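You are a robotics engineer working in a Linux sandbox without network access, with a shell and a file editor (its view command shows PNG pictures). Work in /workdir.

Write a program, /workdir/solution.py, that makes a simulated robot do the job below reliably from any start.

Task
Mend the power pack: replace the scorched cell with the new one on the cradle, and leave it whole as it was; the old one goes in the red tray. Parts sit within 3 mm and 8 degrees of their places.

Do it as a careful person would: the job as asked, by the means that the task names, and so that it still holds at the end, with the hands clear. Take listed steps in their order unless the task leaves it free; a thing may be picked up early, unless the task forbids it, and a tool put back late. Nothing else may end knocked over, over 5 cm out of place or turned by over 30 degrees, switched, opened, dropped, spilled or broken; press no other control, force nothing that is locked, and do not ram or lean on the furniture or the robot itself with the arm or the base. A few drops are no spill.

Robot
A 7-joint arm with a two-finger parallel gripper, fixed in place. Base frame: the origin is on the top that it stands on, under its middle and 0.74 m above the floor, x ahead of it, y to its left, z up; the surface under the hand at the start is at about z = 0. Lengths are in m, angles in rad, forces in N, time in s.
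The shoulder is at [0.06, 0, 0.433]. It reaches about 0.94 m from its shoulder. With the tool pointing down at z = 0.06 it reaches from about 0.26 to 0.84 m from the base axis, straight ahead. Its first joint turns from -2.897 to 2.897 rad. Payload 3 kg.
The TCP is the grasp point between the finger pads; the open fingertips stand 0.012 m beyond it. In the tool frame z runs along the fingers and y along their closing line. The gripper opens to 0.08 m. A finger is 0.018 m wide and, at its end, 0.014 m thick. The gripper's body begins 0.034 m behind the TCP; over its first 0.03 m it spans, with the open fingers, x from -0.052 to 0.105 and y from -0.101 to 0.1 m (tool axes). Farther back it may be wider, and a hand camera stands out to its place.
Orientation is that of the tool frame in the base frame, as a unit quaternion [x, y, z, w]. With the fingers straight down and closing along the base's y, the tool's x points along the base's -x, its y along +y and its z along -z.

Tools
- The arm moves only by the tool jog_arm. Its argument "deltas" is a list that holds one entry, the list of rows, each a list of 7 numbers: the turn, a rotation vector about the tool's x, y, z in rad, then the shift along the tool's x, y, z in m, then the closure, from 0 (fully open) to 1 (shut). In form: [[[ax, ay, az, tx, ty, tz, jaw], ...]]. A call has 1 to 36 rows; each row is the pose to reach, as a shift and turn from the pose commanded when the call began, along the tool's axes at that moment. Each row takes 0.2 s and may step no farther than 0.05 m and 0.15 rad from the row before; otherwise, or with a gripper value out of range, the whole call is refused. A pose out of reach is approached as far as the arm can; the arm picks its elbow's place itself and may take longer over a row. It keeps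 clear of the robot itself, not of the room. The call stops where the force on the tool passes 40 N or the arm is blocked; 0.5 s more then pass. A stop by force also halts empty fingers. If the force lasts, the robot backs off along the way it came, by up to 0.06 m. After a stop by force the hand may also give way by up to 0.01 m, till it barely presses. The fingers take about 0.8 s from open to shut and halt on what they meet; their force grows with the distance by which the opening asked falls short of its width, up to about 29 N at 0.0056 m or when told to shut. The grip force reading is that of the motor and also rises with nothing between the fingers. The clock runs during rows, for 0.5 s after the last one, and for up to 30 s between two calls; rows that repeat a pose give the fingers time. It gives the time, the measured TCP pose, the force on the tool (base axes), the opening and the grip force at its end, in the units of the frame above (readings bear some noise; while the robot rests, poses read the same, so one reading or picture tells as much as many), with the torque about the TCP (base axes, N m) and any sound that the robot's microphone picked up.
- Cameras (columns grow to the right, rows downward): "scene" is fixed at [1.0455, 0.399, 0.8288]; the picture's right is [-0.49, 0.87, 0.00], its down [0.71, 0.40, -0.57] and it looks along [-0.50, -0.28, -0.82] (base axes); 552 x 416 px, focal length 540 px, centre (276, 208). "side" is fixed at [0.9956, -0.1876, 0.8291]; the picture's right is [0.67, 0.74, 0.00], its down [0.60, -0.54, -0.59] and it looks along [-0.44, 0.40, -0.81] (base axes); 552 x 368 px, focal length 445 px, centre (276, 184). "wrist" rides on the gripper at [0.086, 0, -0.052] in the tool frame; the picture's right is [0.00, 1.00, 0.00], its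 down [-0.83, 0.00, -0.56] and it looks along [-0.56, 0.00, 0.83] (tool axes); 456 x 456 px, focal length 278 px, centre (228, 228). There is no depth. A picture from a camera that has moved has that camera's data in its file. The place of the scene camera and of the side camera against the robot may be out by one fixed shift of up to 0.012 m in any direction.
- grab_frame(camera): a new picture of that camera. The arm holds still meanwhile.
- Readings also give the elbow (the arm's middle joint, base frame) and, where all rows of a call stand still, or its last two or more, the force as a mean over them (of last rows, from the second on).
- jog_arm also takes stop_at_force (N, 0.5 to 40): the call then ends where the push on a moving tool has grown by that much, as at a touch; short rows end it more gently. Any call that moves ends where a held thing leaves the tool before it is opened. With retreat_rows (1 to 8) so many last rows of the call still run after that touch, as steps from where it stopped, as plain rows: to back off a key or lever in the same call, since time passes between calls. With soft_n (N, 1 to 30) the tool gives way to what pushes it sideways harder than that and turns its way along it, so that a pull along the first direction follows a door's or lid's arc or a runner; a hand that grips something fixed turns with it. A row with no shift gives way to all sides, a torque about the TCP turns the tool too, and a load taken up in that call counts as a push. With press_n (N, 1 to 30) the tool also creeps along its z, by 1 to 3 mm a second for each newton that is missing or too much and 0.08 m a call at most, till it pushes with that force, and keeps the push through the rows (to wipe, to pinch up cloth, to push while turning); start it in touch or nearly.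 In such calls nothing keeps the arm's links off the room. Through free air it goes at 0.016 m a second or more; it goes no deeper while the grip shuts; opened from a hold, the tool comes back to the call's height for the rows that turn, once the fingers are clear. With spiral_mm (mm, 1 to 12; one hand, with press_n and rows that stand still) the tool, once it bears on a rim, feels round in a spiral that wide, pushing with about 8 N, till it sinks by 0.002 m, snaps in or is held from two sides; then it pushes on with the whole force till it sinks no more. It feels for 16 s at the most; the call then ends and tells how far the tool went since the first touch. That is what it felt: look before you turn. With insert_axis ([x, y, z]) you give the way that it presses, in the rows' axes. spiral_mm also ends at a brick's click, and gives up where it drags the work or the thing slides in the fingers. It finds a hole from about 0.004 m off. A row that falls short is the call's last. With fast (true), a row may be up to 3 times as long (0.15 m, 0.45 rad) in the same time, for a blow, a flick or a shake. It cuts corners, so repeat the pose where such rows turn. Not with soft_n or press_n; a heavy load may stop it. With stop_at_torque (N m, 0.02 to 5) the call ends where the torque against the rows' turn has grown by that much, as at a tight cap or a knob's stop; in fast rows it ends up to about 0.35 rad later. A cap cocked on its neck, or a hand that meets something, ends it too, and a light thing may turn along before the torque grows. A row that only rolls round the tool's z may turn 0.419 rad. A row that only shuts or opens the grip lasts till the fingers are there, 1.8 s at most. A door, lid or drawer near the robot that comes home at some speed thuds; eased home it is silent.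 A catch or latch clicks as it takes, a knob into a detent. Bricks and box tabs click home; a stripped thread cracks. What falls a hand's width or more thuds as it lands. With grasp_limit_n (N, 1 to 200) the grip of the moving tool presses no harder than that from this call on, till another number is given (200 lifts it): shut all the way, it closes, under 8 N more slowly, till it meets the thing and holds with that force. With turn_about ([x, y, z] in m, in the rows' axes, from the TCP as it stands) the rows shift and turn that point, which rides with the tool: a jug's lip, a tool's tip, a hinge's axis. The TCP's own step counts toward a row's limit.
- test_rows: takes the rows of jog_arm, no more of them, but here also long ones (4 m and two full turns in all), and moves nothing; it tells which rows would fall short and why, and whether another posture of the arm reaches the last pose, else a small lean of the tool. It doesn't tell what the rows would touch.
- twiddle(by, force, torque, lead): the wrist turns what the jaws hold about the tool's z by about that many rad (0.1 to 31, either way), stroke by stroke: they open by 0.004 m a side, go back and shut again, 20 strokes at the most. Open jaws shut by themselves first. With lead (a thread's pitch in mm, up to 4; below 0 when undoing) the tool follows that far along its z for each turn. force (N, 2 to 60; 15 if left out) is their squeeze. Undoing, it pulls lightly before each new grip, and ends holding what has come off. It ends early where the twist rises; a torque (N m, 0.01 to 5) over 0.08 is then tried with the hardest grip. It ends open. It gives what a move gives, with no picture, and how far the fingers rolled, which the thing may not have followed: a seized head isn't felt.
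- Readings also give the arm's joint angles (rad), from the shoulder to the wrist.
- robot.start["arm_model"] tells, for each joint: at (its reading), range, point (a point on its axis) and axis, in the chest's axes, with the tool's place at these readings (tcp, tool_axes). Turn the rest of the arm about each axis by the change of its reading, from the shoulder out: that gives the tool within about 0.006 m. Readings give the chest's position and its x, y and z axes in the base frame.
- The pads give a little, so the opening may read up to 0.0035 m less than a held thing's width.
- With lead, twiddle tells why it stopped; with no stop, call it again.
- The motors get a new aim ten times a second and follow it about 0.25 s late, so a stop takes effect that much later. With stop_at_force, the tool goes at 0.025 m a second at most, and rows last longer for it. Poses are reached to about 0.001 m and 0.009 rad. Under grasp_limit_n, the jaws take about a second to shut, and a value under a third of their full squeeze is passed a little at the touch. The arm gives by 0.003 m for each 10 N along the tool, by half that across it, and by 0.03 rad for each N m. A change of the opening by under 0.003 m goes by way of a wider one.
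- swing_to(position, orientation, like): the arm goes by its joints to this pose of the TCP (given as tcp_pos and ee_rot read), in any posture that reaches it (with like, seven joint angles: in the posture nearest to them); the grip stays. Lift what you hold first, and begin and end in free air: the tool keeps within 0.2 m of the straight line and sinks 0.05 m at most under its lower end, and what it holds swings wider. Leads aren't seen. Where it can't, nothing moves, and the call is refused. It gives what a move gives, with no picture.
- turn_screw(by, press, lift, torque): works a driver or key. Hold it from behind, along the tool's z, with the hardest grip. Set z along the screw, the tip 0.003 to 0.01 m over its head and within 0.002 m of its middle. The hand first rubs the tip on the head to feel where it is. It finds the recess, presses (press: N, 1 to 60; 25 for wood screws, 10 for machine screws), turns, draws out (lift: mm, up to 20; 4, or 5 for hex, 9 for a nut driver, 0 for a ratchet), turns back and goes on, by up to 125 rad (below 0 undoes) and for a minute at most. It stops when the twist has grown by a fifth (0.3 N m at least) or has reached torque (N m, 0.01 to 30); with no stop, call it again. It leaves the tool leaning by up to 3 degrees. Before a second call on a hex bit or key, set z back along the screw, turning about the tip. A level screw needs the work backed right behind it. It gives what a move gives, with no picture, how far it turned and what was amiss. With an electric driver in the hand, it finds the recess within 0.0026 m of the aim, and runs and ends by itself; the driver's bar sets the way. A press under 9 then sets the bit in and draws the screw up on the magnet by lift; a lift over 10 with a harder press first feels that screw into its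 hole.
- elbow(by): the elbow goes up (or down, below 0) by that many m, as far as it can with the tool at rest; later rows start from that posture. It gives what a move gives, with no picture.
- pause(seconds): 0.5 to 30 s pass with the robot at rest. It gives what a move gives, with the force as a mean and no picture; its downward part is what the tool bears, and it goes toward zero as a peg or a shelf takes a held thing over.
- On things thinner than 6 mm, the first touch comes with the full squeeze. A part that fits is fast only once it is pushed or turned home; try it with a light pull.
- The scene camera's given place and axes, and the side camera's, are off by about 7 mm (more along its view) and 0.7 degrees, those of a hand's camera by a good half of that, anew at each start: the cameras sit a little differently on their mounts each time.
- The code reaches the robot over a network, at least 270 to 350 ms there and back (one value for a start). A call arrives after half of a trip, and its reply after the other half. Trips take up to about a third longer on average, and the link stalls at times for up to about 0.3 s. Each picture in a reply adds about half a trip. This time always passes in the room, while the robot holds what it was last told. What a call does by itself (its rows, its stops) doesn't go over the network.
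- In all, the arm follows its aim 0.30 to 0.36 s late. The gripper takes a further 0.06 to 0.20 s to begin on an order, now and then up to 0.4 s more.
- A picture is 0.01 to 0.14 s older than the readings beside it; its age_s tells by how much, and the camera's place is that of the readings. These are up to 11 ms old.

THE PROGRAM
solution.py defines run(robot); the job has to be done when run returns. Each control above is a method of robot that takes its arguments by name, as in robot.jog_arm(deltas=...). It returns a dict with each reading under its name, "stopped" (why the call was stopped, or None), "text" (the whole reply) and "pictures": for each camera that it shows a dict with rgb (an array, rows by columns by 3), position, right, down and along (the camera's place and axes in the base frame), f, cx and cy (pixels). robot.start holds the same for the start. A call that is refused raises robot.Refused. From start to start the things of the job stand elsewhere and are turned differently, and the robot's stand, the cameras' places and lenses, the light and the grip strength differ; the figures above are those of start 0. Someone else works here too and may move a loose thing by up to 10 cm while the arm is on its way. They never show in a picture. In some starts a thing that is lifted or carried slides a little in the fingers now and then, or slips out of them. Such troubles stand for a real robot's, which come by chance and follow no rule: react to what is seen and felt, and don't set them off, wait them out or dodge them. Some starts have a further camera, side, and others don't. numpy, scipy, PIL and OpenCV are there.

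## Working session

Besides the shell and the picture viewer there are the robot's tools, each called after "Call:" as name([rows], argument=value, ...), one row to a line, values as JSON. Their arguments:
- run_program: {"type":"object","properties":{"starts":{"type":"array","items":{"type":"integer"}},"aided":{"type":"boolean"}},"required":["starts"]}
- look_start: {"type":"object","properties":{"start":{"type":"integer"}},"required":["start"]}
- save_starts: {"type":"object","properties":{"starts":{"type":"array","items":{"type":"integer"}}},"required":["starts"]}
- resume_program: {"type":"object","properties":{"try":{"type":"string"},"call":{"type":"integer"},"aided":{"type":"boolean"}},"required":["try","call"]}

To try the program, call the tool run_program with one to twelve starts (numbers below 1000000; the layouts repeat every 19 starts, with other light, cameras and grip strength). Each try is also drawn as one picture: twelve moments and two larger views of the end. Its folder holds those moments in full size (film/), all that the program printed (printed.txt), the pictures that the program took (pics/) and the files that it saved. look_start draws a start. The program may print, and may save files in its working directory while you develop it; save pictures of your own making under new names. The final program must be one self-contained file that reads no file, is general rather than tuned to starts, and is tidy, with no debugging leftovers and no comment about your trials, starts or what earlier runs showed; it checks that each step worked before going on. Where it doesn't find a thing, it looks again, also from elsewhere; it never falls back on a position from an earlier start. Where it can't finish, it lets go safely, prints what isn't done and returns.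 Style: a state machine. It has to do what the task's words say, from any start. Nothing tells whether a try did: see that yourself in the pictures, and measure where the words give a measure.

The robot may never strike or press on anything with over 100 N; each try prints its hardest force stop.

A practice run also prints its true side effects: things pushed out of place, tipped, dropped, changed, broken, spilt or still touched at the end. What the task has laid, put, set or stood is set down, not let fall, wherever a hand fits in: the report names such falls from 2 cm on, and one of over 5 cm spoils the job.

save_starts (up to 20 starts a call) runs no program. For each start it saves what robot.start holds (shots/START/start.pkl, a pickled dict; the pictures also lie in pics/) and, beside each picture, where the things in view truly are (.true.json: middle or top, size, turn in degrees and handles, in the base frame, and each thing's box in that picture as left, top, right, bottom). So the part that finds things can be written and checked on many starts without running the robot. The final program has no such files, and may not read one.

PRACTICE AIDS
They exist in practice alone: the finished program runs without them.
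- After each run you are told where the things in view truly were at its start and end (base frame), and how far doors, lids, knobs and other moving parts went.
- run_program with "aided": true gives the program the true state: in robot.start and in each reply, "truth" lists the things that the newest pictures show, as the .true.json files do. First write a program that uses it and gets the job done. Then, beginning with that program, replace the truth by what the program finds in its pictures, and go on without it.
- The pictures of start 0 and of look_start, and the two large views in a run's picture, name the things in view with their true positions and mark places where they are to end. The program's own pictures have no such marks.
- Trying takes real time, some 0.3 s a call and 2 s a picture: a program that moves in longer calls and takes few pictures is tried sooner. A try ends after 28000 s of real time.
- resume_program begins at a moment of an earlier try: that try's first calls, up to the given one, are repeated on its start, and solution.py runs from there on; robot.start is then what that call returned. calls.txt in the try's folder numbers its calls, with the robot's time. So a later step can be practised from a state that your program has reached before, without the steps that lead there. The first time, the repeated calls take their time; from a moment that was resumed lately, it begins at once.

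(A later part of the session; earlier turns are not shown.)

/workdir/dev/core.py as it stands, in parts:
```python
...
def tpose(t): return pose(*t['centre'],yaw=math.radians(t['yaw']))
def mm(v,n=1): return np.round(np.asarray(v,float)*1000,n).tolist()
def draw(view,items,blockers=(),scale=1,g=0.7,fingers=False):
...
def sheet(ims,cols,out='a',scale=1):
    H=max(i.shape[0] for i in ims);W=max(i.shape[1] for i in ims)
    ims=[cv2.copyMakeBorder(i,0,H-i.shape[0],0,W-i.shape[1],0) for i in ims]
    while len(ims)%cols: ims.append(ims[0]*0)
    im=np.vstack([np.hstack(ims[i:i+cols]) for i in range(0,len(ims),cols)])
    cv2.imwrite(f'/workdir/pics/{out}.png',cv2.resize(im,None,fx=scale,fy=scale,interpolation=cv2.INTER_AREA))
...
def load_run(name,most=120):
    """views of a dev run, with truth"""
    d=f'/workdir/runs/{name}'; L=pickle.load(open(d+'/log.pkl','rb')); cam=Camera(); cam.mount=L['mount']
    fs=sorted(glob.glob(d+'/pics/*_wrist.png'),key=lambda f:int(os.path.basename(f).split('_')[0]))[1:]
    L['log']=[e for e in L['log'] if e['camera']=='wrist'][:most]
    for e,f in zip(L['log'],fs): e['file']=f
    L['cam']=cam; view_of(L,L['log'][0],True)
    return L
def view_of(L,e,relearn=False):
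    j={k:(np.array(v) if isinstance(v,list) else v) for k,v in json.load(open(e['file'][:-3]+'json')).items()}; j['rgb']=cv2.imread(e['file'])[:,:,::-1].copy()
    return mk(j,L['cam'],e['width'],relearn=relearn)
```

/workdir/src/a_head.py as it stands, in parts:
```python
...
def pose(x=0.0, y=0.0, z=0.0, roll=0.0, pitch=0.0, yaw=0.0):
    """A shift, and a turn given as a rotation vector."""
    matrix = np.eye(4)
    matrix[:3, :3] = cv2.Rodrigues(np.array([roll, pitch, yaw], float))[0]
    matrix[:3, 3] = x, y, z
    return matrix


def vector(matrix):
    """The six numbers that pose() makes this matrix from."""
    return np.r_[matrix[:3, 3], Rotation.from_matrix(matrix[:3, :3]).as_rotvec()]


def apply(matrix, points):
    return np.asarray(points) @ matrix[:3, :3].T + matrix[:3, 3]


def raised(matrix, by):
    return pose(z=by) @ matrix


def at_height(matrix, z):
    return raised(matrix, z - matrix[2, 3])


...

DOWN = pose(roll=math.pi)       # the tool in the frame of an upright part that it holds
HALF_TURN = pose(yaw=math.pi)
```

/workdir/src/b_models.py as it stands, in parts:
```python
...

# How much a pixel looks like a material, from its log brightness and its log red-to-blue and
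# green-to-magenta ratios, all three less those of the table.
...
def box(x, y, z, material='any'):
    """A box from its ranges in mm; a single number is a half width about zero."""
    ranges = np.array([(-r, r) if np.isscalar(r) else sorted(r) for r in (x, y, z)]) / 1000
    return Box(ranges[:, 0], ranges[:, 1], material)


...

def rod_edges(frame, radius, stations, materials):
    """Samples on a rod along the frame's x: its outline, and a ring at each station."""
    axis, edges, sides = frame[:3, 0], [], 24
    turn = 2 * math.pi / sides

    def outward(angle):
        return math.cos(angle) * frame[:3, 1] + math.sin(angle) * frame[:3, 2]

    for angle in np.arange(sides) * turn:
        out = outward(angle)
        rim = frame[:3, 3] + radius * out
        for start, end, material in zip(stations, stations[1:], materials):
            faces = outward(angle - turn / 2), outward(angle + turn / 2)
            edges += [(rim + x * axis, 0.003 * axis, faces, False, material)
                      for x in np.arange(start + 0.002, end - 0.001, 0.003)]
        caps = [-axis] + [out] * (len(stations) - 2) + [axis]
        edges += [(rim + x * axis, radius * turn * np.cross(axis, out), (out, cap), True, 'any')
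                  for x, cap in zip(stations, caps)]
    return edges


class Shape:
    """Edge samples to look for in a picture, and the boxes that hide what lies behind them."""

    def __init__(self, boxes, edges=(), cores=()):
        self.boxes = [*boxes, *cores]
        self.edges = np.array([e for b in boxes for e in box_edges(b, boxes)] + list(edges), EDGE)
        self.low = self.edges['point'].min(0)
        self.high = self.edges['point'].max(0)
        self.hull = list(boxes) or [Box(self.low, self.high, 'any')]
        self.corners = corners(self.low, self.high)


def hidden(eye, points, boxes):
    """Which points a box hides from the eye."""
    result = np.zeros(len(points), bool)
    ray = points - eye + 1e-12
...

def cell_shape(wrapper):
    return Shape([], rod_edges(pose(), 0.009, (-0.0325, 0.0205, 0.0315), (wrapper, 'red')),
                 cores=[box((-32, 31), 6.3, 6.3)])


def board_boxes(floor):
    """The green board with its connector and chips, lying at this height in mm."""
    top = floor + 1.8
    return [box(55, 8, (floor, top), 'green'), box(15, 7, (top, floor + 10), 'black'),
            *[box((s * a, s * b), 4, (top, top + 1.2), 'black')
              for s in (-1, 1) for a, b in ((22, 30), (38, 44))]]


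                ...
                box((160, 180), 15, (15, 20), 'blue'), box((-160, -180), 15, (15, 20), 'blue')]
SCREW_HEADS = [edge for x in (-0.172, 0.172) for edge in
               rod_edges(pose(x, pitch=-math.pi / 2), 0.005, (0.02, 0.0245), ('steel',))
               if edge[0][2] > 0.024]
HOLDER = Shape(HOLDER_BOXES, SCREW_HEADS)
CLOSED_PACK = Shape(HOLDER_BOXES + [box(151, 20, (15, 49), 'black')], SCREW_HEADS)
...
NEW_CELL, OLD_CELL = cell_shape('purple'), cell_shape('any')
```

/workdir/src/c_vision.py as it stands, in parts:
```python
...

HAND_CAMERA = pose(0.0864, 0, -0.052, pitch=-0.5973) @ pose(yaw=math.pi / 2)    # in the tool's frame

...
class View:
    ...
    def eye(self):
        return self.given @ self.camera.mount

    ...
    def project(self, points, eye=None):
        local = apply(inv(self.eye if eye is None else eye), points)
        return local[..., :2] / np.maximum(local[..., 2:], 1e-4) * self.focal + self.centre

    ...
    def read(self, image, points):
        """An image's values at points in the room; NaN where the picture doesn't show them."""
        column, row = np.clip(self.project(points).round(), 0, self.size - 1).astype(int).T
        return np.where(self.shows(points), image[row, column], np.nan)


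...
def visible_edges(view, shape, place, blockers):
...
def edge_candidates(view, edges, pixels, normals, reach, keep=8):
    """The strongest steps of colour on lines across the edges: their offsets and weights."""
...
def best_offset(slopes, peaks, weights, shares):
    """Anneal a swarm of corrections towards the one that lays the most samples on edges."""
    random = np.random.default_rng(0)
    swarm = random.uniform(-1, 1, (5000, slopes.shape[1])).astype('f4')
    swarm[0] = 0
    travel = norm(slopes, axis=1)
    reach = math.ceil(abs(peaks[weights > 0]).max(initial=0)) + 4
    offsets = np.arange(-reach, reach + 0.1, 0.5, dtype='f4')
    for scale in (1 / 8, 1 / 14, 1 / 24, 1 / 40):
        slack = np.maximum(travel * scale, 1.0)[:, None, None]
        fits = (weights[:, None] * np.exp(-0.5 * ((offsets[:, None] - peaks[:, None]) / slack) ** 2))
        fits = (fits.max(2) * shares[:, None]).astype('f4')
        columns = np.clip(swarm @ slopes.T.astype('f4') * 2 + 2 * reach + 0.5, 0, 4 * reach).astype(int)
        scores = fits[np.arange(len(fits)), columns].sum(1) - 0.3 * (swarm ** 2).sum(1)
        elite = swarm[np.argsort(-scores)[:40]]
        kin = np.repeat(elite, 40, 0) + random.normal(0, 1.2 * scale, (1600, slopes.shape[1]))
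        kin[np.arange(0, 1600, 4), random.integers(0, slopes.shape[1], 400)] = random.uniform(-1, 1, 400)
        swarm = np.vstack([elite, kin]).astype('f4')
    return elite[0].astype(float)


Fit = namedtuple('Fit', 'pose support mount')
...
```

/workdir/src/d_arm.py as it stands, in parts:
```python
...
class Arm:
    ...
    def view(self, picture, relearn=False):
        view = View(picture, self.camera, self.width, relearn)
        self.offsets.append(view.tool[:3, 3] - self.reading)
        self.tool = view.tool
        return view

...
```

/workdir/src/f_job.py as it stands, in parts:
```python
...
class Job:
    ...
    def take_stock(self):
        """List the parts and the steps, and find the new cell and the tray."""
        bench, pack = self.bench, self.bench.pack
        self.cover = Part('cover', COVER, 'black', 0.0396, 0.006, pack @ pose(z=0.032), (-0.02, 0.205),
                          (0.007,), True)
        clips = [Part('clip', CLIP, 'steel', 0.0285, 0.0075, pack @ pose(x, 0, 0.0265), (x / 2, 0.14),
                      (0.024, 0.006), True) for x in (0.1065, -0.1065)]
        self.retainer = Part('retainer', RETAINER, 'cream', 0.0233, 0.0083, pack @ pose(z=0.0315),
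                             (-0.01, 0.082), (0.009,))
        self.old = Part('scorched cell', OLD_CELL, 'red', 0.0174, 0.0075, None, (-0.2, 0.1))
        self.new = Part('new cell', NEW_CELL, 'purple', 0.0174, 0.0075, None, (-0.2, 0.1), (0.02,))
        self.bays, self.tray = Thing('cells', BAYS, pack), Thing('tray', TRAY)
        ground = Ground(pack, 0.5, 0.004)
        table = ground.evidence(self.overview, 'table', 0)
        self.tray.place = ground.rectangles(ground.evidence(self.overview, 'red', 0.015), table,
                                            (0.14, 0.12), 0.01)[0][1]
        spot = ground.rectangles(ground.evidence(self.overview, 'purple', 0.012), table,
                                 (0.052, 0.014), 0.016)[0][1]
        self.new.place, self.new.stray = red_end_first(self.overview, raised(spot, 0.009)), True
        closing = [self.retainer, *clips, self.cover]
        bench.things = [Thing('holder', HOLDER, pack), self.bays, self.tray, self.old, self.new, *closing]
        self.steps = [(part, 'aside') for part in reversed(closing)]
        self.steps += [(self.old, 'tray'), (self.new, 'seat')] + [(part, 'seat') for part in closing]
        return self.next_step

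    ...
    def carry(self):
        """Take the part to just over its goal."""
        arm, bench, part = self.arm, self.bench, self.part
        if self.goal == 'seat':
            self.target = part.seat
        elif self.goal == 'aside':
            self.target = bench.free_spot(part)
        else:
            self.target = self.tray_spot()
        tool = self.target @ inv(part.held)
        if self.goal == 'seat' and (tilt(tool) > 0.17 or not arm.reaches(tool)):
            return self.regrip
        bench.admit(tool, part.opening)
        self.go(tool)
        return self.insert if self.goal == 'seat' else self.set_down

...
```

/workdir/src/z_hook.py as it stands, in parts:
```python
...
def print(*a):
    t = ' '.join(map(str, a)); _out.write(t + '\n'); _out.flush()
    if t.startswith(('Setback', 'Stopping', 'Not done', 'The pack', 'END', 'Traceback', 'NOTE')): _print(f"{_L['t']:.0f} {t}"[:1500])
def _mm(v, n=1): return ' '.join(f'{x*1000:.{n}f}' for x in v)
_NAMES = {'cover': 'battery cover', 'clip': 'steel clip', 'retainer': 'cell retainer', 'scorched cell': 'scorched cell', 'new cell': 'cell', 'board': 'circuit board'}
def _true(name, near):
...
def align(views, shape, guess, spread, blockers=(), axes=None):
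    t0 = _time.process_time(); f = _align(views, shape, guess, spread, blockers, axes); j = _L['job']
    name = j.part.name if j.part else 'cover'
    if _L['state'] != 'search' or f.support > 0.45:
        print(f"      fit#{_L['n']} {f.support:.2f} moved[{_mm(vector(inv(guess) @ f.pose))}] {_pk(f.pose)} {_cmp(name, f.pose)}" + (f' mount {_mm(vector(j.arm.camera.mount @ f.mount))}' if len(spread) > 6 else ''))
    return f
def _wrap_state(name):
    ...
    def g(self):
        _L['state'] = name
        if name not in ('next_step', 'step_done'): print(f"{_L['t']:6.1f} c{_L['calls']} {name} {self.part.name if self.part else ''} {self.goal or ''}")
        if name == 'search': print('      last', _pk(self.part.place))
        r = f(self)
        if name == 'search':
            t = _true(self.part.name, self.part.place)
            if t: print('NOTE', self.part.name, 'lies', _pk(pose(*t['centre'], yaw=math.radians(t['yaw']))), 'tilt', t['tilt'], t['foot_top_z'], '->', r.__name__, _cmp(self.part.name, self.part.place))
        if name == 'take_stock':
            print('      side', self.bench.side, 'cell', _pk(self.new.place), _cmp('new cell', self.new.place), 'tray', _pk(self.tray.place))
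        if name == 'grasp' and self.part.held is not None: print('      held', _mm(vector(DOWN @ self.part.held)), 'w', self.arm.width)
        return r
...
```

View /workdir/pics/a.png

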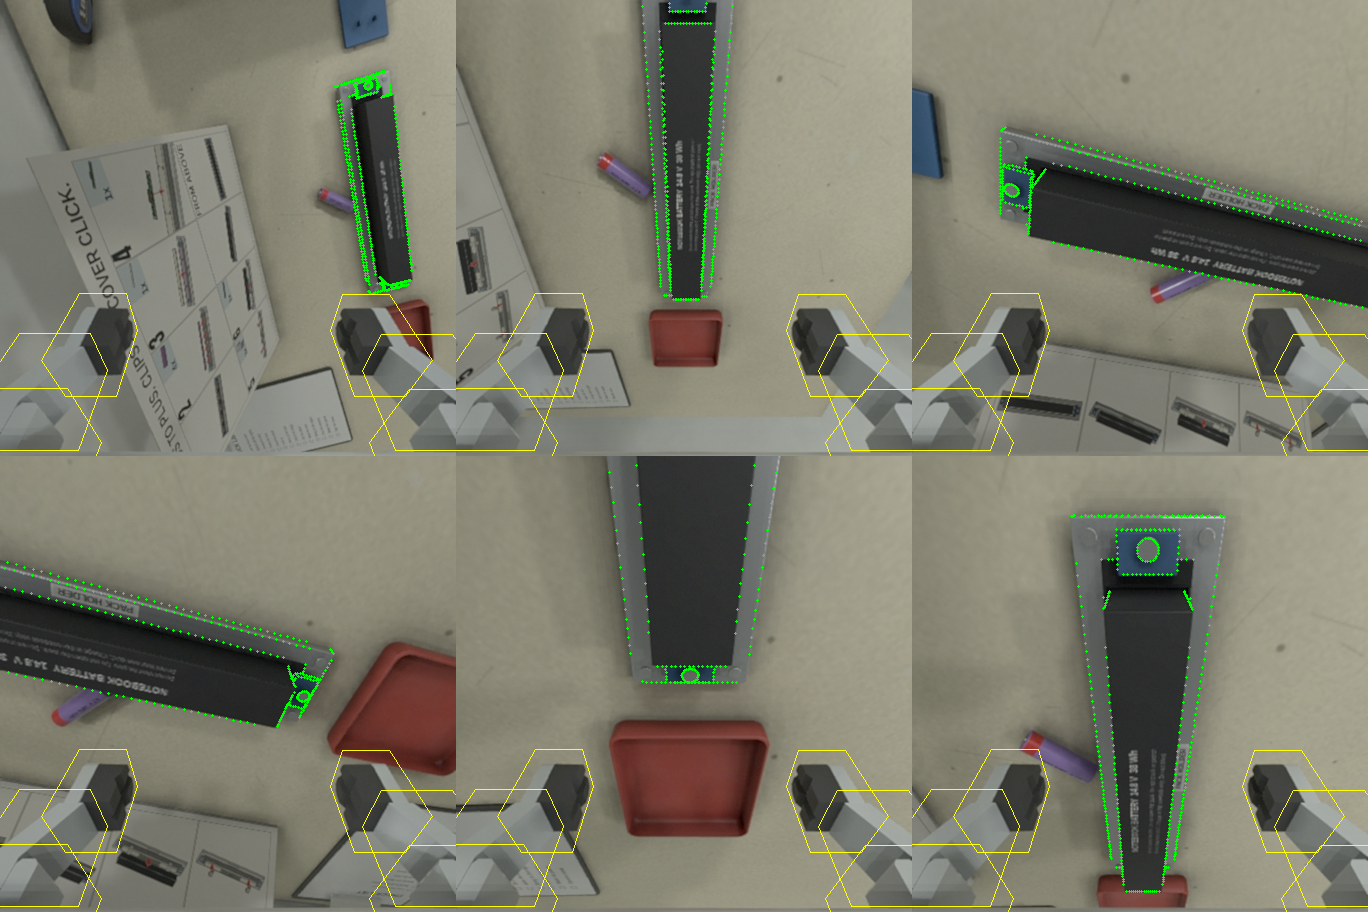

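```bash
cd /workdir/dev && python3 - <<'E'
s=open('../src/c_vision.py').read()
s=s.replace("    random = np.random.default_rng(0)\n","")
s=s.replace("random.","RANDOM.")
s=s.replace("HAND_CAMERA = ","RANDOM = np.random.default_rng(0)\nHAND_CAMERA = ",1)
open('../src/c_vision.py','w').write(s)
E
cat > t4.py <<'E'
from core import *
import sys
def crop(im,view,place,h=80,sc=1):
    u=view.project(place[:3,3][None])[0]; x,y=[int(np.clip(c*sc,h*sc,(456-h)*sc)) for c in u]; return im[y-h*sc:y+h*sc,x-h*sc:x+h*sc]
def true_of(L,e,name,near):
    c=[t for t in e['truth'] if t['name']==name]
    if not c: return None,None
    t=min(c,key=lambda t:norm(np.array(t['centre'])-near[:3,3])); return pose(*L['offset'])@tpose(t),t
if __name__=='__main__':
  ims=[]
  for r in ('017_start0','017_start3','017_start13','017_start14'):
    L=load_run(r)
    for st,part,name,sh in (('lift','new cell','cell',NEW_CELL),('locate','new cell','cell',NEW_CELL),('lift','scorched cell','scorched cell',OLD_CELL)):
        e=[e for e in L['log'] if e['state']==st and e['part']==part][0]; v=view_of(L,e); T,t=true_of(L,e,name,v.tool)
        ims.append(crop(draw(v,[(sh,T)],scale=3),v,T@pose(0.008 if (inv(v.tool)@T)[0,0]>0 else -0.008),75,3))
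  sheet(ims,4)
E
python3 t4.py
```

```text
(no output)
```

View /workdir/pics/a.png

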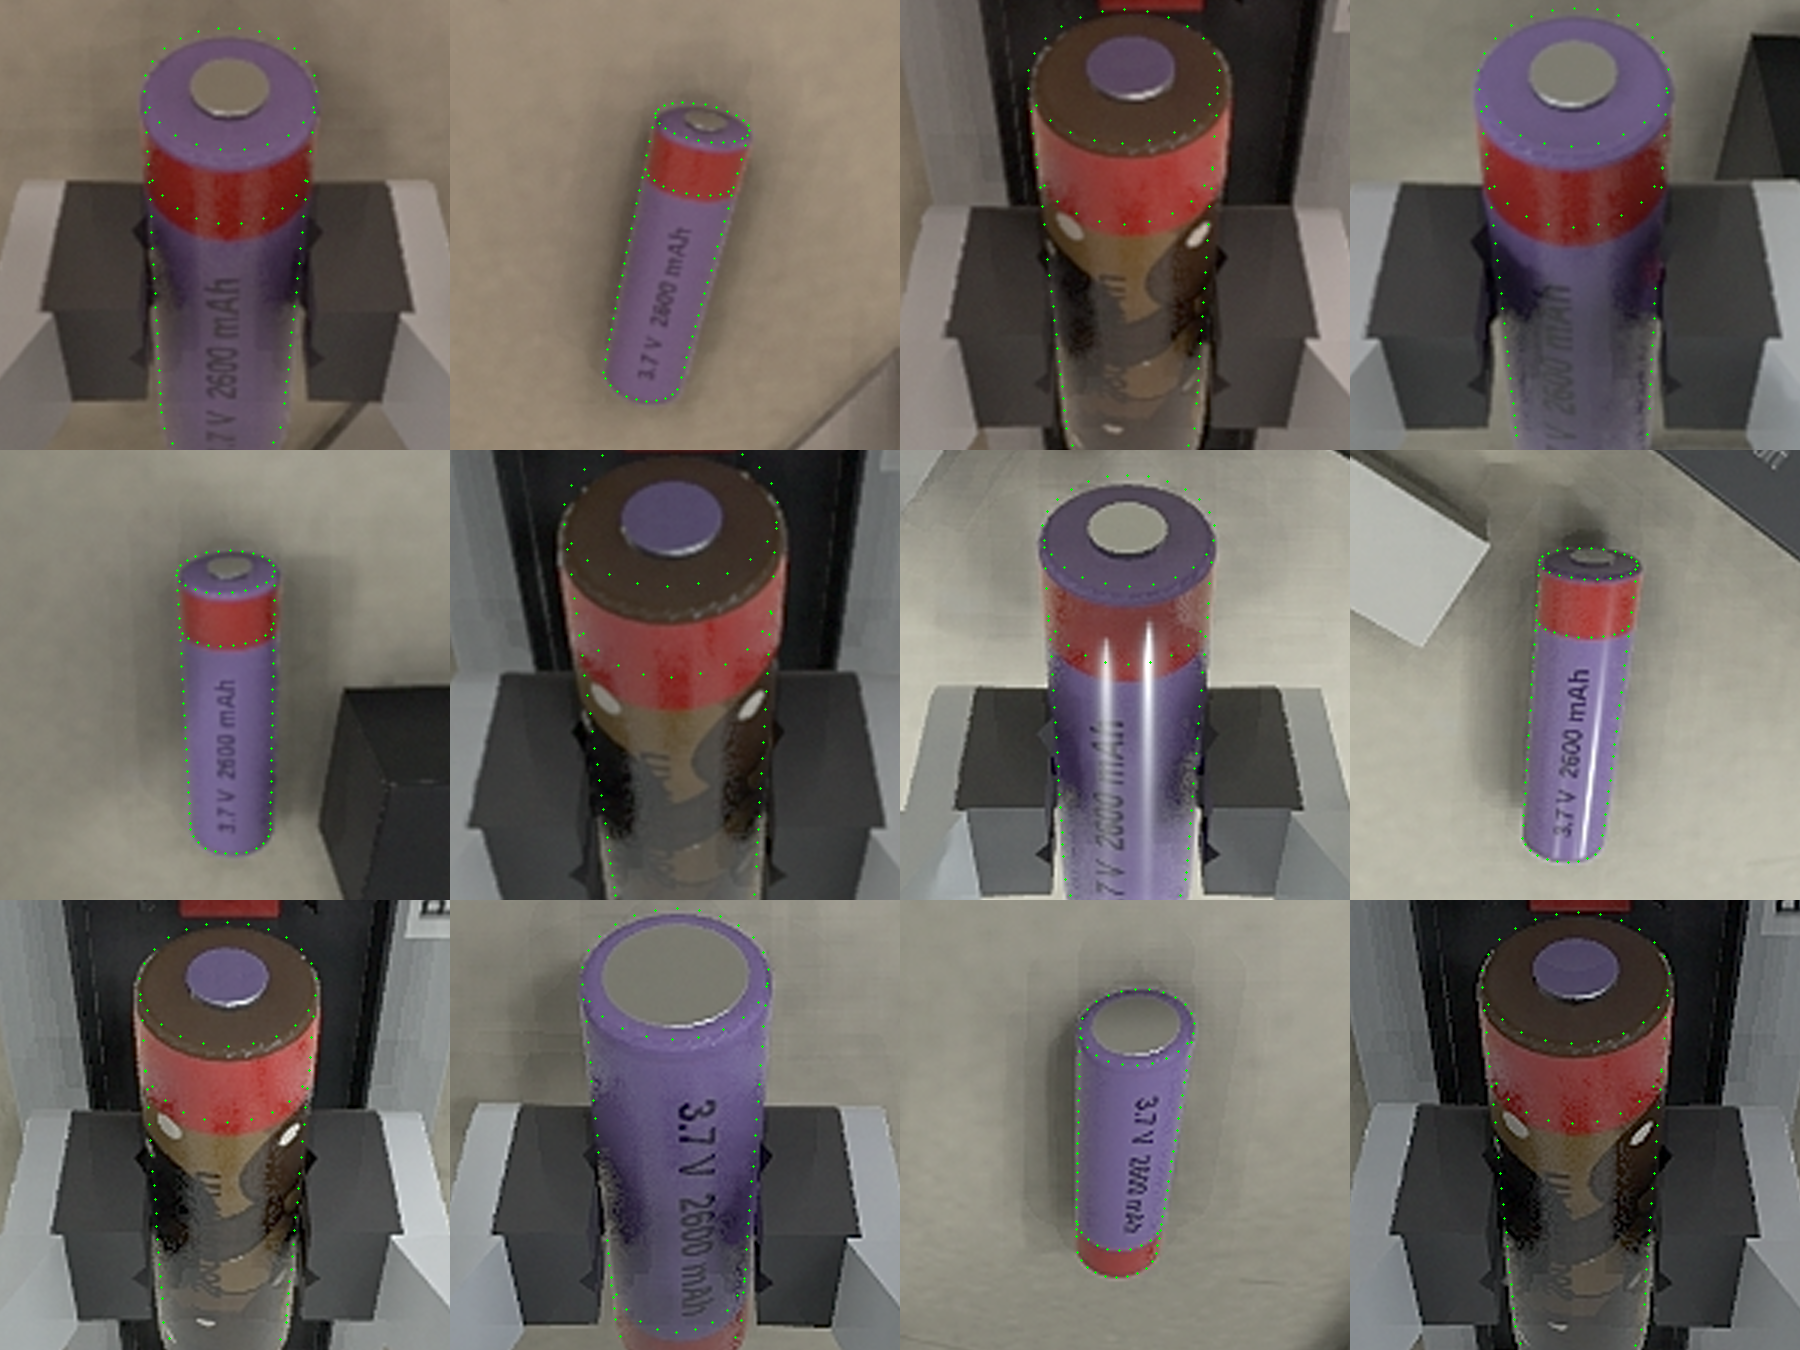

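```bash
cd /workdir/dev && python3 - <<'E'
s=open('../src/b_models.py').read()
a=s.index('def rod_edges'); b=s.index('class Shape')
s=s[:a]+'''def outward(angle):
    return np.array([0, math.cos(angle), math.sin(angle)])


def rod_edges(start, end, radius, material):
    """Samples on the outline of a rod along x, from sizes in mm."""
    half = math.pi / 24
    return [((x * X_AXIS + radius * outward(angle)) / 1000, 0.003 * X_AXIS,
             (outward(angle - half), outward(angle + half)), False, material)
            for angle in np.arange(24) * 2 * half
            for x in np.linspace(start + 2, end - 2, round((end - start) / 3.3))]


def ring_edges(x, radius, kind):
    """Samples on a circle round x, from sizes in mm: a rod's rounded end, a band on it, or a disc."""
    edges, cap = [], math.copysign(1, x) * X_AXIS
    for angle in np.arange(24) * math.pi / 12:
        out = outward(angle)
        faces = {'end': (out, cap), 'band': (out, out), 'disc': (cap, cap)}[kind]
        edges.append(((x * X_AXIS + radius * out) / 1000, radius * math.pi / 12000 * np.cross(X_AXIS, out),
                      faces, kind != 'end', 'any'))
    return edges


def placed(frame, edges):
    turn = frame[:3, :3].T
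    return [(apply(frame, point), span @ turn, np.array(faces) @ turn, *rest)
            for point, span, faces, *rest in edges]


'''+s[b:]
a=s.index('def cell_shape'); b=s.index('def board_boxes')
s=s[:a]+'''def cell_shape(wrapper):
    return Shape([], rod_edges(-32, 20, 9.25, wrapper) + rod_edges(20, 30.5, 9.25, 'red')
                 + ring_edges(-32.2, 9, 'end') + ring_edges(31.2, 9, 'end') + ring_edges(20, 9.25, 'band')
                 + ring_edges(30.5, 9.25, 'band') + ring_edges(-32.5, 7, 'disc') + ring_edges(32.5, 4, 'disc'),
                 cores=[box((-32, 31), 6.3, 6.3)])


'''+s[b:]
a=s.index('SCREW_HEADS = '); b=s.index('HOLDER = ')
s=s[:a]+'''SCREW_HEADS = [edge for x in (-0.172, 0.172)
               for edge in placed(pose(x, pitch=-math.pi / 2), ring_edges(24.5, 5, 'disc'))]
'''+s[b:]
open('../src/b_models.py','w').write(s)
s=open('../src/a_head.py').read()
s=s.replace("DOWN = pose","X_AXIS = np.array([1.0, 0, 0])\nDOWN = pose")
open('../src/a_head.py','w').write(s)
E
cat > t5.py <<'E'
from core import *
from t4 import true_of
import sys
RUNS=[os.path.basename(os.path.dirname(f)) for f in sorted(glob.glob('../runs/%s_*/log.pkl'%(sys.argv[2] if len(sys.argv)>2 else '017')))]
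def cell(p,w='purple'):
    R,e0,e1,re,b0,b1,d0,r0,d1,r1=p
    def rod(a,b,m,n): return [((x*X_AXIS+R*outward(an))/1000,0.003*X_AXIS,(outward(an-math.pi/24),outward(an+math.pi/24)),False,m) for an in np.arange(24)*math.pi/12 for x in np.linspace(a,b,n)]
    return Shape([],rod(-30,18,w,16)+rod(22,28.5,'red',3)+ring_edges(e0,re,'end')+ring_edges(e1,re,'end')+ring_edges(b0,R,'band')+ring_edges(b1,R,'band')+ring_edges(d0,r0,'disc')+ring_edges(d1,r1,'disc'),cores=[box((-32,31),6.3,6.3)])
def clip(p):
    a,b,top,bot,t=p
    return Shape([box(a,b,(top-t,top),'steel'),box(a,(b-t,b),(bot,top-t),'steel'),box(a,(t-b,-b),(bot,top-t),'steel')])
def ret(p):
    a,b,top,bot,ba,bb,bt,ca,cb,ct=p
    return Shape([box(a,b,(bot,top),'cream'),box(ba,bb,(top,bt),'green'),box(ca,cb,(bt,ct),'black')]+[box((s*u,s*v),4,(bt,bt+1.2),'black') for s in(-1,1) for u,v in((22,30),(38,44))])
def cover(p): return Shape([box(p[0],p[1],(p[3],p[2]),'black')])
K={'cell':(cell,[9.25,-32.2,31.2,9,20,30.5,-32.5,7,32.5,4],'new cell','cell',0),'clip':(clip,[9.01,14.5,11.5,-11.5,1.2],'clip','steel clip',0),
   'ret':(ret,[147.1,12.01,4.5,-4.5,55.1,8.01,6.3,15.01,7.01,14.5],'retainer','cell retainer',-.0015),'cover':(cover,[151.1,20.01,17,-17.01],'cover','battery cover',0)}
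build,p,part,name,dz=K[sys.argv[1]]; p=np.array(p,float); p0=p.copy()
D=[]
for r in RUNS:
    L=load_run(r,75); n={}
    for e in L['log']:
        if e['part']==part and e['state'] in('locate','lift','set_down','insert','verify'):
            n[e['state']]=n.get(e['state'],0)+1
            if n[e['state']]>3: continue
            v=view_of(L,e); T,t=true_of(L,e,name,v.tool)
            if T is None or norm((T-v.tool)[:2,3])>(0.1 if part in('cover','retainer') else .045) or (t['tilt']>1 and part!='new cell') or t['foot_top_z'][1]-t['foot_top_z'][0]>0.027+.01*(part=='cover'): continue
            T=raised(T,dz)
            if e['state']=='locate' and T[2,3]<.02: T=at_height(T,{'cell':.00925,'clip':.0115,'ret':.0045,'cover':.017}[sys.argv[1]])
            del v.rgb; D.append([v,T,e['state'],r,T,L['pack']])
print(len(D))
sig=np.array([.0004,.0004,.0004,.004,.004,.005])
for it in range(4):
    sh=build(p); shs=[build(p+0.002*u) for u in np.eye(len(p))]; assert all(len(s.edges)==len(sh.edges) for s in shs)
    sh.edges['material'][:]=sh.edges['material']; A=np.eye(len(p))*4; b=4*(p0-p); out={}
    for d in D:
        v,T,st,r,cur,pack=d
        f=align([v],sh,cur,(.002,.001,.002,.003,.02,.01)) if it==0 else Fit(cur,1,None); cur=f.pose
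        ed=visible_edges(v,sh,cur,()); idx=np.array([np.flatnonzero((sh.edges['point']==q).all(1))[0] for q in ed['point']])
        dr=lambda pts,pl=cur:v.project(apply(pl,pts)); px=dr(ed['point']); sp=(dr(ed['point']+.01*ed['span'])-px)*100; ln=norm(sp,axis=1); nm=sp[:,::-1]*(1,-1)/ln[:,None]
        nm[((dr(ed['point']+1e-4*ed['faces'].sum(1))-px)*nm).sum(1)<0]*=-1
        pk,w=edge_candidates(v,ed,px,nm,4); pull=w*np.exp(-.5*(pk/1.3)**2); m=pull.argmax(1); rr=np.arange(len(m)); res=pk[rr,m]; W=pull[rr,m]*np.minimum(ln/6,1)
        Jp=np.column_stack([((dr(ed['point'],cur@pose(*.01*u*sig))-px)*nm).sum(1)*100 for u in np.eye(6)])
        Js=np.column_stack([((dr(s.edges['point'][idx])-px)*nm).sum(1)/.002 for s in shs])
        st0=vector(inv(T)@cur)/sig; H=(Jp.T*W)@Jp+np.eye(6); g=(Jp.T*W)@res-st0; C=(Jp.T*W)@Js
        A+=(Js.T*W)@Js-C.T@np.linalg.solve(H,C); b+=(Js.T*W)@res-C.T@np.linalg.solve(H,g); d[4]=cur@pose(*np.linalg.solve(H,g)*sig)
    p=p+np.linalg.solve(A,b); print(np.round(p,2))
for q,nm in((p0,'old'),(p,'new')):
    sh=build(q); out={}
    for v,T,st,r,cur,pack in D:
        sp=(.004,.004,.004,0,.04,.02) if st in('locate','verify') else (.006*(part!='cover'),.0005,.01,.003,.12,.006)
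        f=align([v],sh,T,sp); e=vector(inv(T)@f.pose); s=np.sign((inv(v.tool)@T)[0,0]); out.setdefault(st,[]).append(np.r_[e*(s,s,1,s,s,1),f.support/10])
    for st,o in out.items(): o=np.array(o); print(nm,st,len(o),'med',mm(np.median(o,0)),'sd',mm(o.std(0)))
E
(python3 t5.py cell > /tmp/c1.txt; python3 t5.py cover > /tmp/c4.txt) 2>&1 & (python3 t5.py clip > /tmp/c2.txt; python3 t5.py ret > /tmp/c3.txt) 2>&1; wait; tail -n 30 /tmp/c[1-4].txt
```

```text
==> /tmp/c1.txt <==
51
[  9.37 -32.87  30.98   9.36  20.    30.55 -33.41   6.98  32.47   4.08]
[  9.39 -32.88  30.87   9.41  20.    30.52 -33.59   7.09  32.39   4.1 ]
[  9.38 -32.82  30.84   9.41  19.96  30.48 -33.45   6.94  32.35   4.1 ]
[  9.38 -32.8   30.83   9.4   19.93  30.46 -33.42   6.95  32.34   4.1 ]
old locate 20 med [0.3, 0.1, 0.2, -0.0, 5.4, -0.0, 95.9] sd [0.7, 0.5, 1.9, 0.0, 26.5, 5.5, 3.0]
old lift 14 med [0.1, -0.0, 1.5, 0.0, 2.5, 0.1, 85.8] sd [0.3, 0.3, 0.3, 0.0, 3.5, 3.6, 2.8]
old insert 11 med [0.9, 0.1, 1.9, 0.0, 17.7, -0.5, 90.0] sd [0.3, 0.3, 0.5, 0.0, 9.1, 1.7, 2.0]
old set_down 2 med [0.2, 0.4, 1.7, -0.0, 22.1, 1.2, 83.4] sd [0.5, 0.3, 0.0, 0.0, 6.9, 0.9, 0.9]
old verify 4 med [2.2, 0.2, 3.3, 0.0, -18.9, 0.3, 84.7] sd [1.8, 0.4, 1.9, 0.0, 8.4, 1.4, 2.1]
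new locate 20 med [-0.3, -0.1, -1.2, -0.0, -1.0, 0.9, 96.1] sd [0.6, 0.7, 1.8, 0.0, 26.2, 5.3, 2.9]
new lift 14 med [-0.6, -0.0, 0.6, 0.0, -1.1, 0.0, 86.9] sd [0.4, 0.3, 0.3, 0.0, 3.5, 3.7, 2.6]
new insert 11 med [0.1, 0.1, 1.1, 0.0, 13.3, -0.7, 89.6] sd [0.3, 0.3, 0.5, 0.1, 6.6, 1.7, 2.2]
new set_down 2 med [-0.5, 0.4, 0.9, 0.0, 18.7, 1.4, 83.8] sd [0.4, 0.3, 0.0, 0.0, 6.6, 0.9, 1.0]
new verify 4 med [1.6, 0.2, 2.0, 0.0, -20.3, 0.5, 84.5] sd [0.5, 0.4, 0.5, 0.0, 21.4, 1.4, 2.1]

==> /tmp/c2.txt <==
70
[  8.93  14.5   12.43 -11.49   1.14]
[  8.64  14.45  13.01 -11.72   1.04]
[  8.55  14.45  13.2  -11.54   1.09]
[  8.38  14.46  13.02 -11.78   1.05]
old locate 22 med [1.4, 0.0, 1.5, 0.0, -9.4, -0.3, 73.9] sd [0.6, 0.3, 0.8, 0.0, 25.3, 2.1, 2.5]
old lift 22 med [-0.2, 0.0, 1.1, -0.2, -19.6, -0.2, 85.9] sd [0.4, 0.4, 0.5, 0.5, 12.6, 1.2, 11.7]
old set_down 16 med [-0.3, 0.1, 1.0, -0.3, -7.0, -0.4, 57.9] sd [1.2, 0.4, 0.8, 0.4, 10.7, 1.1, 7.6]
old insert 5 med [-0.1, -0.1, 0.8, 0.5, -2.3, 1.3, 91.6] sd [0.3, 0.2, 0.3, 0.9, 14.0, 1.2, 2.2]
old verify 5 med [1.1, 0.0, 0.8, 0.0, -34.4, 2.8, 75.4] sd [0.4, 0.1, 0.3, 0.0, 20.7, 1.7, 2.3]
new locate 22 med [1.5, -0.0, 0.9, 0.0, 17.4, -0.0, 74.2] sd [0.6, 0.3, 0.8, 0.0, 21.3, 2.4, 2.2]
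new lift 22 med [0.2, 0.0, 0.0, -0.0, 14.2, -0.2, 86.2] sd [0.5, 0.4, 0.5, 0.5, 14.4, 1.0, 12.8]
new set_down 16 med [-0.2, 0.0, -0.2, -0.3, 30.4, -0.3, 53.8] sd [1.2, 0.4, 0.8, 0.5, 11.1, 1.2, 7.1]
new insert 5 med [0.1, -0.1, -0.4, 0.2, 34.3, 0.2, 90.5] sd [0.3, 0.2, 0.3, 0.7, 2.2, 1.2, 2.0]
new verify 5 med [1.0, -0.0, 0.3, 0.0, 25.0, -0.7, 76.7] sd [0.4, 0.1, 0.2, 0.0, 19.5, 2.5, 1.8]

==> /tmp/c3.txt <==
43
[147.55  12.04   6.1   -3.54  55.14   7.99   7.68  14.54   6.93  16.  ]
[147.54  12.05   6.28  -3.37  54.81   7.87   8.53  15.57   6.85  16.61]
[147.53  12.08   5.98  -3.6   54.71   7.81   8.86  16.4    6.78  16.71]
[147.5   12.08   5.86  -3.71  54.69   7.82   8.78  16.43   6.76  16.77]
old locate 13 med [1.0, -0.2, 2.2, 0.0, -1.6, -0.3, 91.2] sd [0.4, 0.4, 0.5, 0.0, 3.5, 2.0, 2.0]
old lift 13 med [0.3, -0.2, 1.8, -0.2, 3.7, 0.4, 81.8] sd [0.4, 0.4, 0.5, 1.4, 3.0, 2.9, 4.4]
old set_down 9 med [0.4, 0.0, 1.6, 0.2, 3.8, 0.9, 81.1] sd [0.5, 0.4, 0.7, 1.2, 8.9, 2.0, 3.6]
old insert 4 med [0.2, -0.3, 1.6, 0.8, -0.0, -3.9, 84.5] sd [0.4, 0.4, 0.2, 2.0, 5.6, 1.8, 2.9]
old verify 4 med [0.7, -0.1, 1.7, 0.0, 1.1, -0.1, 93.4] sd [0.3, 0.3, 0.3, 0.0, 1.5, 2.9, 1.6]
new locate 13 med [0.2, -0.3, -0.3, 0.0, -1.1, -0.1, 89.5] sd [0.5, 0.4, 0.5, 0.0, 3.9, 1.9, 1.5]
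new lift 13 med [1.6, -0.2, -0.0, -0.4, 1.1, 1.6, 75.8] sd [0.6, 0.3, 1.1, 2.0, 13.9, 3.5, 9.2]
new set_down 9 med [1.6, 0.0, -0.3, 0.2, -0.6, 1.1, 76.6] sd [0.4, 0.4, 0.5, 1.8, 4.3, 2.0, 3.8]
new insert 4 med [1.8, -0.3, -0.1, 0.8, -3.9, -3.8, 77.4] sd [0.4, 0.4, 0.1, 2.9, 5.5, 0.8, 1.2]
new verify 4 med [0.2, -0.1, -0.4, 0.0, 2.6, -0.0, 90.3] sd [0.3, 0.3, 0.4, 0.0, 2.6, 2.8, 1.3]

==> /tmp/c4.txt <==
35
[151.66  19.83  17.71 -15.91]
[151.69  19.83  17.8  -15.76]
[151.67  19.82  17.78 -15.83]
[151.67  19.83  17.72 -15.87]
old locate 11 med [0.4, 0.2, -0.2, -0.0, 4.6, -0.1, 99.2] sd [0.5, 0.4, 0.1, 0.0, 1.9, 2.2, 0.4]
old lift 11 med [0.0, 0.1, 0.6, -0.0, -0.1, -0.6, 99.2] sd [0.0, 0.3, 0.5, 0.1, 2.5, 2.2, 0.8]
old set_down 9 med [0.0, 0.0, 0.4, -0.0, -1.3, -0.9, 98.8] sd [0.0, 0.2, 0.4, 0.0, 2.2, 1.3, 0.9]
old insert 2 med [0.0, 0.0, -0.2, -0.0, -0.3, -0.1, 100.0] sd [0.0, 0.2, 0.0, 0.1, 3.4, 2.6, 0.0]
old verify 2 med [0.5, -0.2, -0.1, 0.0, 5.1, 0.4, 99.6] sd [0.1, 0.3, 0.0, 0.0, 0.1, 1.4, 0.1]
new locate 11 med [0.1, 0.2, -0.3, 0.0, -0.7, -0.1, 99.3] sd [0.4, 0.4, 0.1, 0.0, 1.9, 2.2, 0.4]
new lift 11 med [0.0, 0.1, 0.3, -0.0, -0.3, -0.6, 99.3] sd [0.0, 0.3, 0.5, 0.1, 2.3, 2.2, 0.7]
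new set_down 9 med [0.0, 0.0, 0.1, -0.0, -1.4, -1.0, 98.0] sd [0.0, 0.2, 0.4, 0.1, 2.2, 1.3, 1.2]
new insert 2 med [0.0, 0.0, -0.5, -0.0, -0.3, 0.0, 100.0] sd [0.0, 0.2, 0.0, 0.1, 3.6, 2.5, 0.0]
new verify 2 med [0.2, -0.2, -0.2, 0.0, -0.5, 0.4, 99.5] sd [0.1, 0.2, 0.0, 0.0, 0.2, 1.3, 0.0]
```

```bash
cd /workdir/dev && cat > t6.py <<'E'
from core import *
from t4 import true_of,crop
ims=[]
R2=Shape([box(147.3,12,5,'cream')]+board_boxes(5))
for r in ('017_start3','017_start13','017_start14'):
    L=load_run(r)
    e=[e for e in L['log'] if e['state']=='lift' and e['part']=='retainer'][0]; v=view_of(L,e); T,t=true_of(L,e,'cell retainer',v.tool); print([t for t in e['truth'] if 'board' in t['name'] or 'retainer' in t['name']])
    ims.append(draw(v,[(R2,raised(T,-.001))],scale=3)[420:1360,380:1000])
L=load_run('017_start9',115); es=[e for e in L['log'] if e['state']=='insert' and e['part']=='clip']
sheet(ims,3); v=view_of(L,es[1]); T,t=true_of(L,es[1],'steel clip',v.tool)
im=[draw(v,[],scale=3)[200:1150,380:1000]]
L=load_run('017_start1',115); es=[e for e in L['log'] if e['state']=='insert' and e['part']=='clip']; im.append(draw(view_of(L,es[1]),[],scale=3)[200:1150,380:1000]); print([(t['name'],t['centre'],t['tilt']) for t in es[1]['truth'] if 'centre' in t], L['offset'])
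L=load_run('017_start14',115); es=[e for e in L['log'] if e['state']=='insert' and e['part']=='clip']; im.append(draw(view_of(L,es[0]),[],scale=3)[200:1150,380:1000])
sheet(im,3,'b')
E
python3 t6.py
```

```text
[{'name': 'cell retainer', 'centre': [0.505, 0.202, 0.044], 'size': [0.294, 0.024, 0.013], 'yaw': -135.0, 'tilt': 0, 'foot_top_z': [0.038, 0.051]}, {'name': 'protection board', 'centre': [0.505, 0.202, 0.052], 'size': [0.11, 0.016, 0.01], 'yaw': -135.0, 'tilt': 0, 'foot_top_z': [0.047, 0.057]}]
[{'name': 'cell retainer', 'centre': [0.328, 0.378, 0.046], 'size': [0.294, 0.024, 0.013], 'yaw': -135.0, 'tilt': 0, 'foot_top_z': [0.04, 0.053]}, {'name': 'protection board', 'centre': [0.328, 0.378, 0.054], 'size': [0.11, 0.016, 0.01], 'yaw': -135.0, 'tilt': 0, 'foot_top_z': [0.049, 0.059]}]
[{'name': 'cell retainer', 'centre': [0.165, 0.5, 0.046], 'size': [0.294, 0.024, 0.013], 'yaw': -90.0, 'tilt': 0, 'foot_top_z': [0.039, 0.052]}, {'name': 'protection board', 'centre': [0.165, 0.5, 0.054], 'size': [0.11, 0.016, 0.01], 'yaw': -90.0, 'tilt': 0, 'foot_top_z': [0.049, 0.058]}]
[('cell', [0.536, 0.136, 0.024], 157), ('cell retainer', [0.501, 0.132, 0.035], 29), ('protection board', [0.5, 0.127, 0.042], 29), ('steel clip', [0.549, 0.275, 0.011], 0), ('steel clip', [0.393, 0.135, 0.055], 1), ('battery cover', [0.522, 0.339, 0.017], 0), ('cradle', [0.22, 0.15, 0.008], 0), ('leaflet', [0.595, -0.168, 0.133], 0), ('red tray', [0.795, 0.135, 0.011], 0)] [-5.66966863e-04  1.49763871e-03 -7.31360340e-05]
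```

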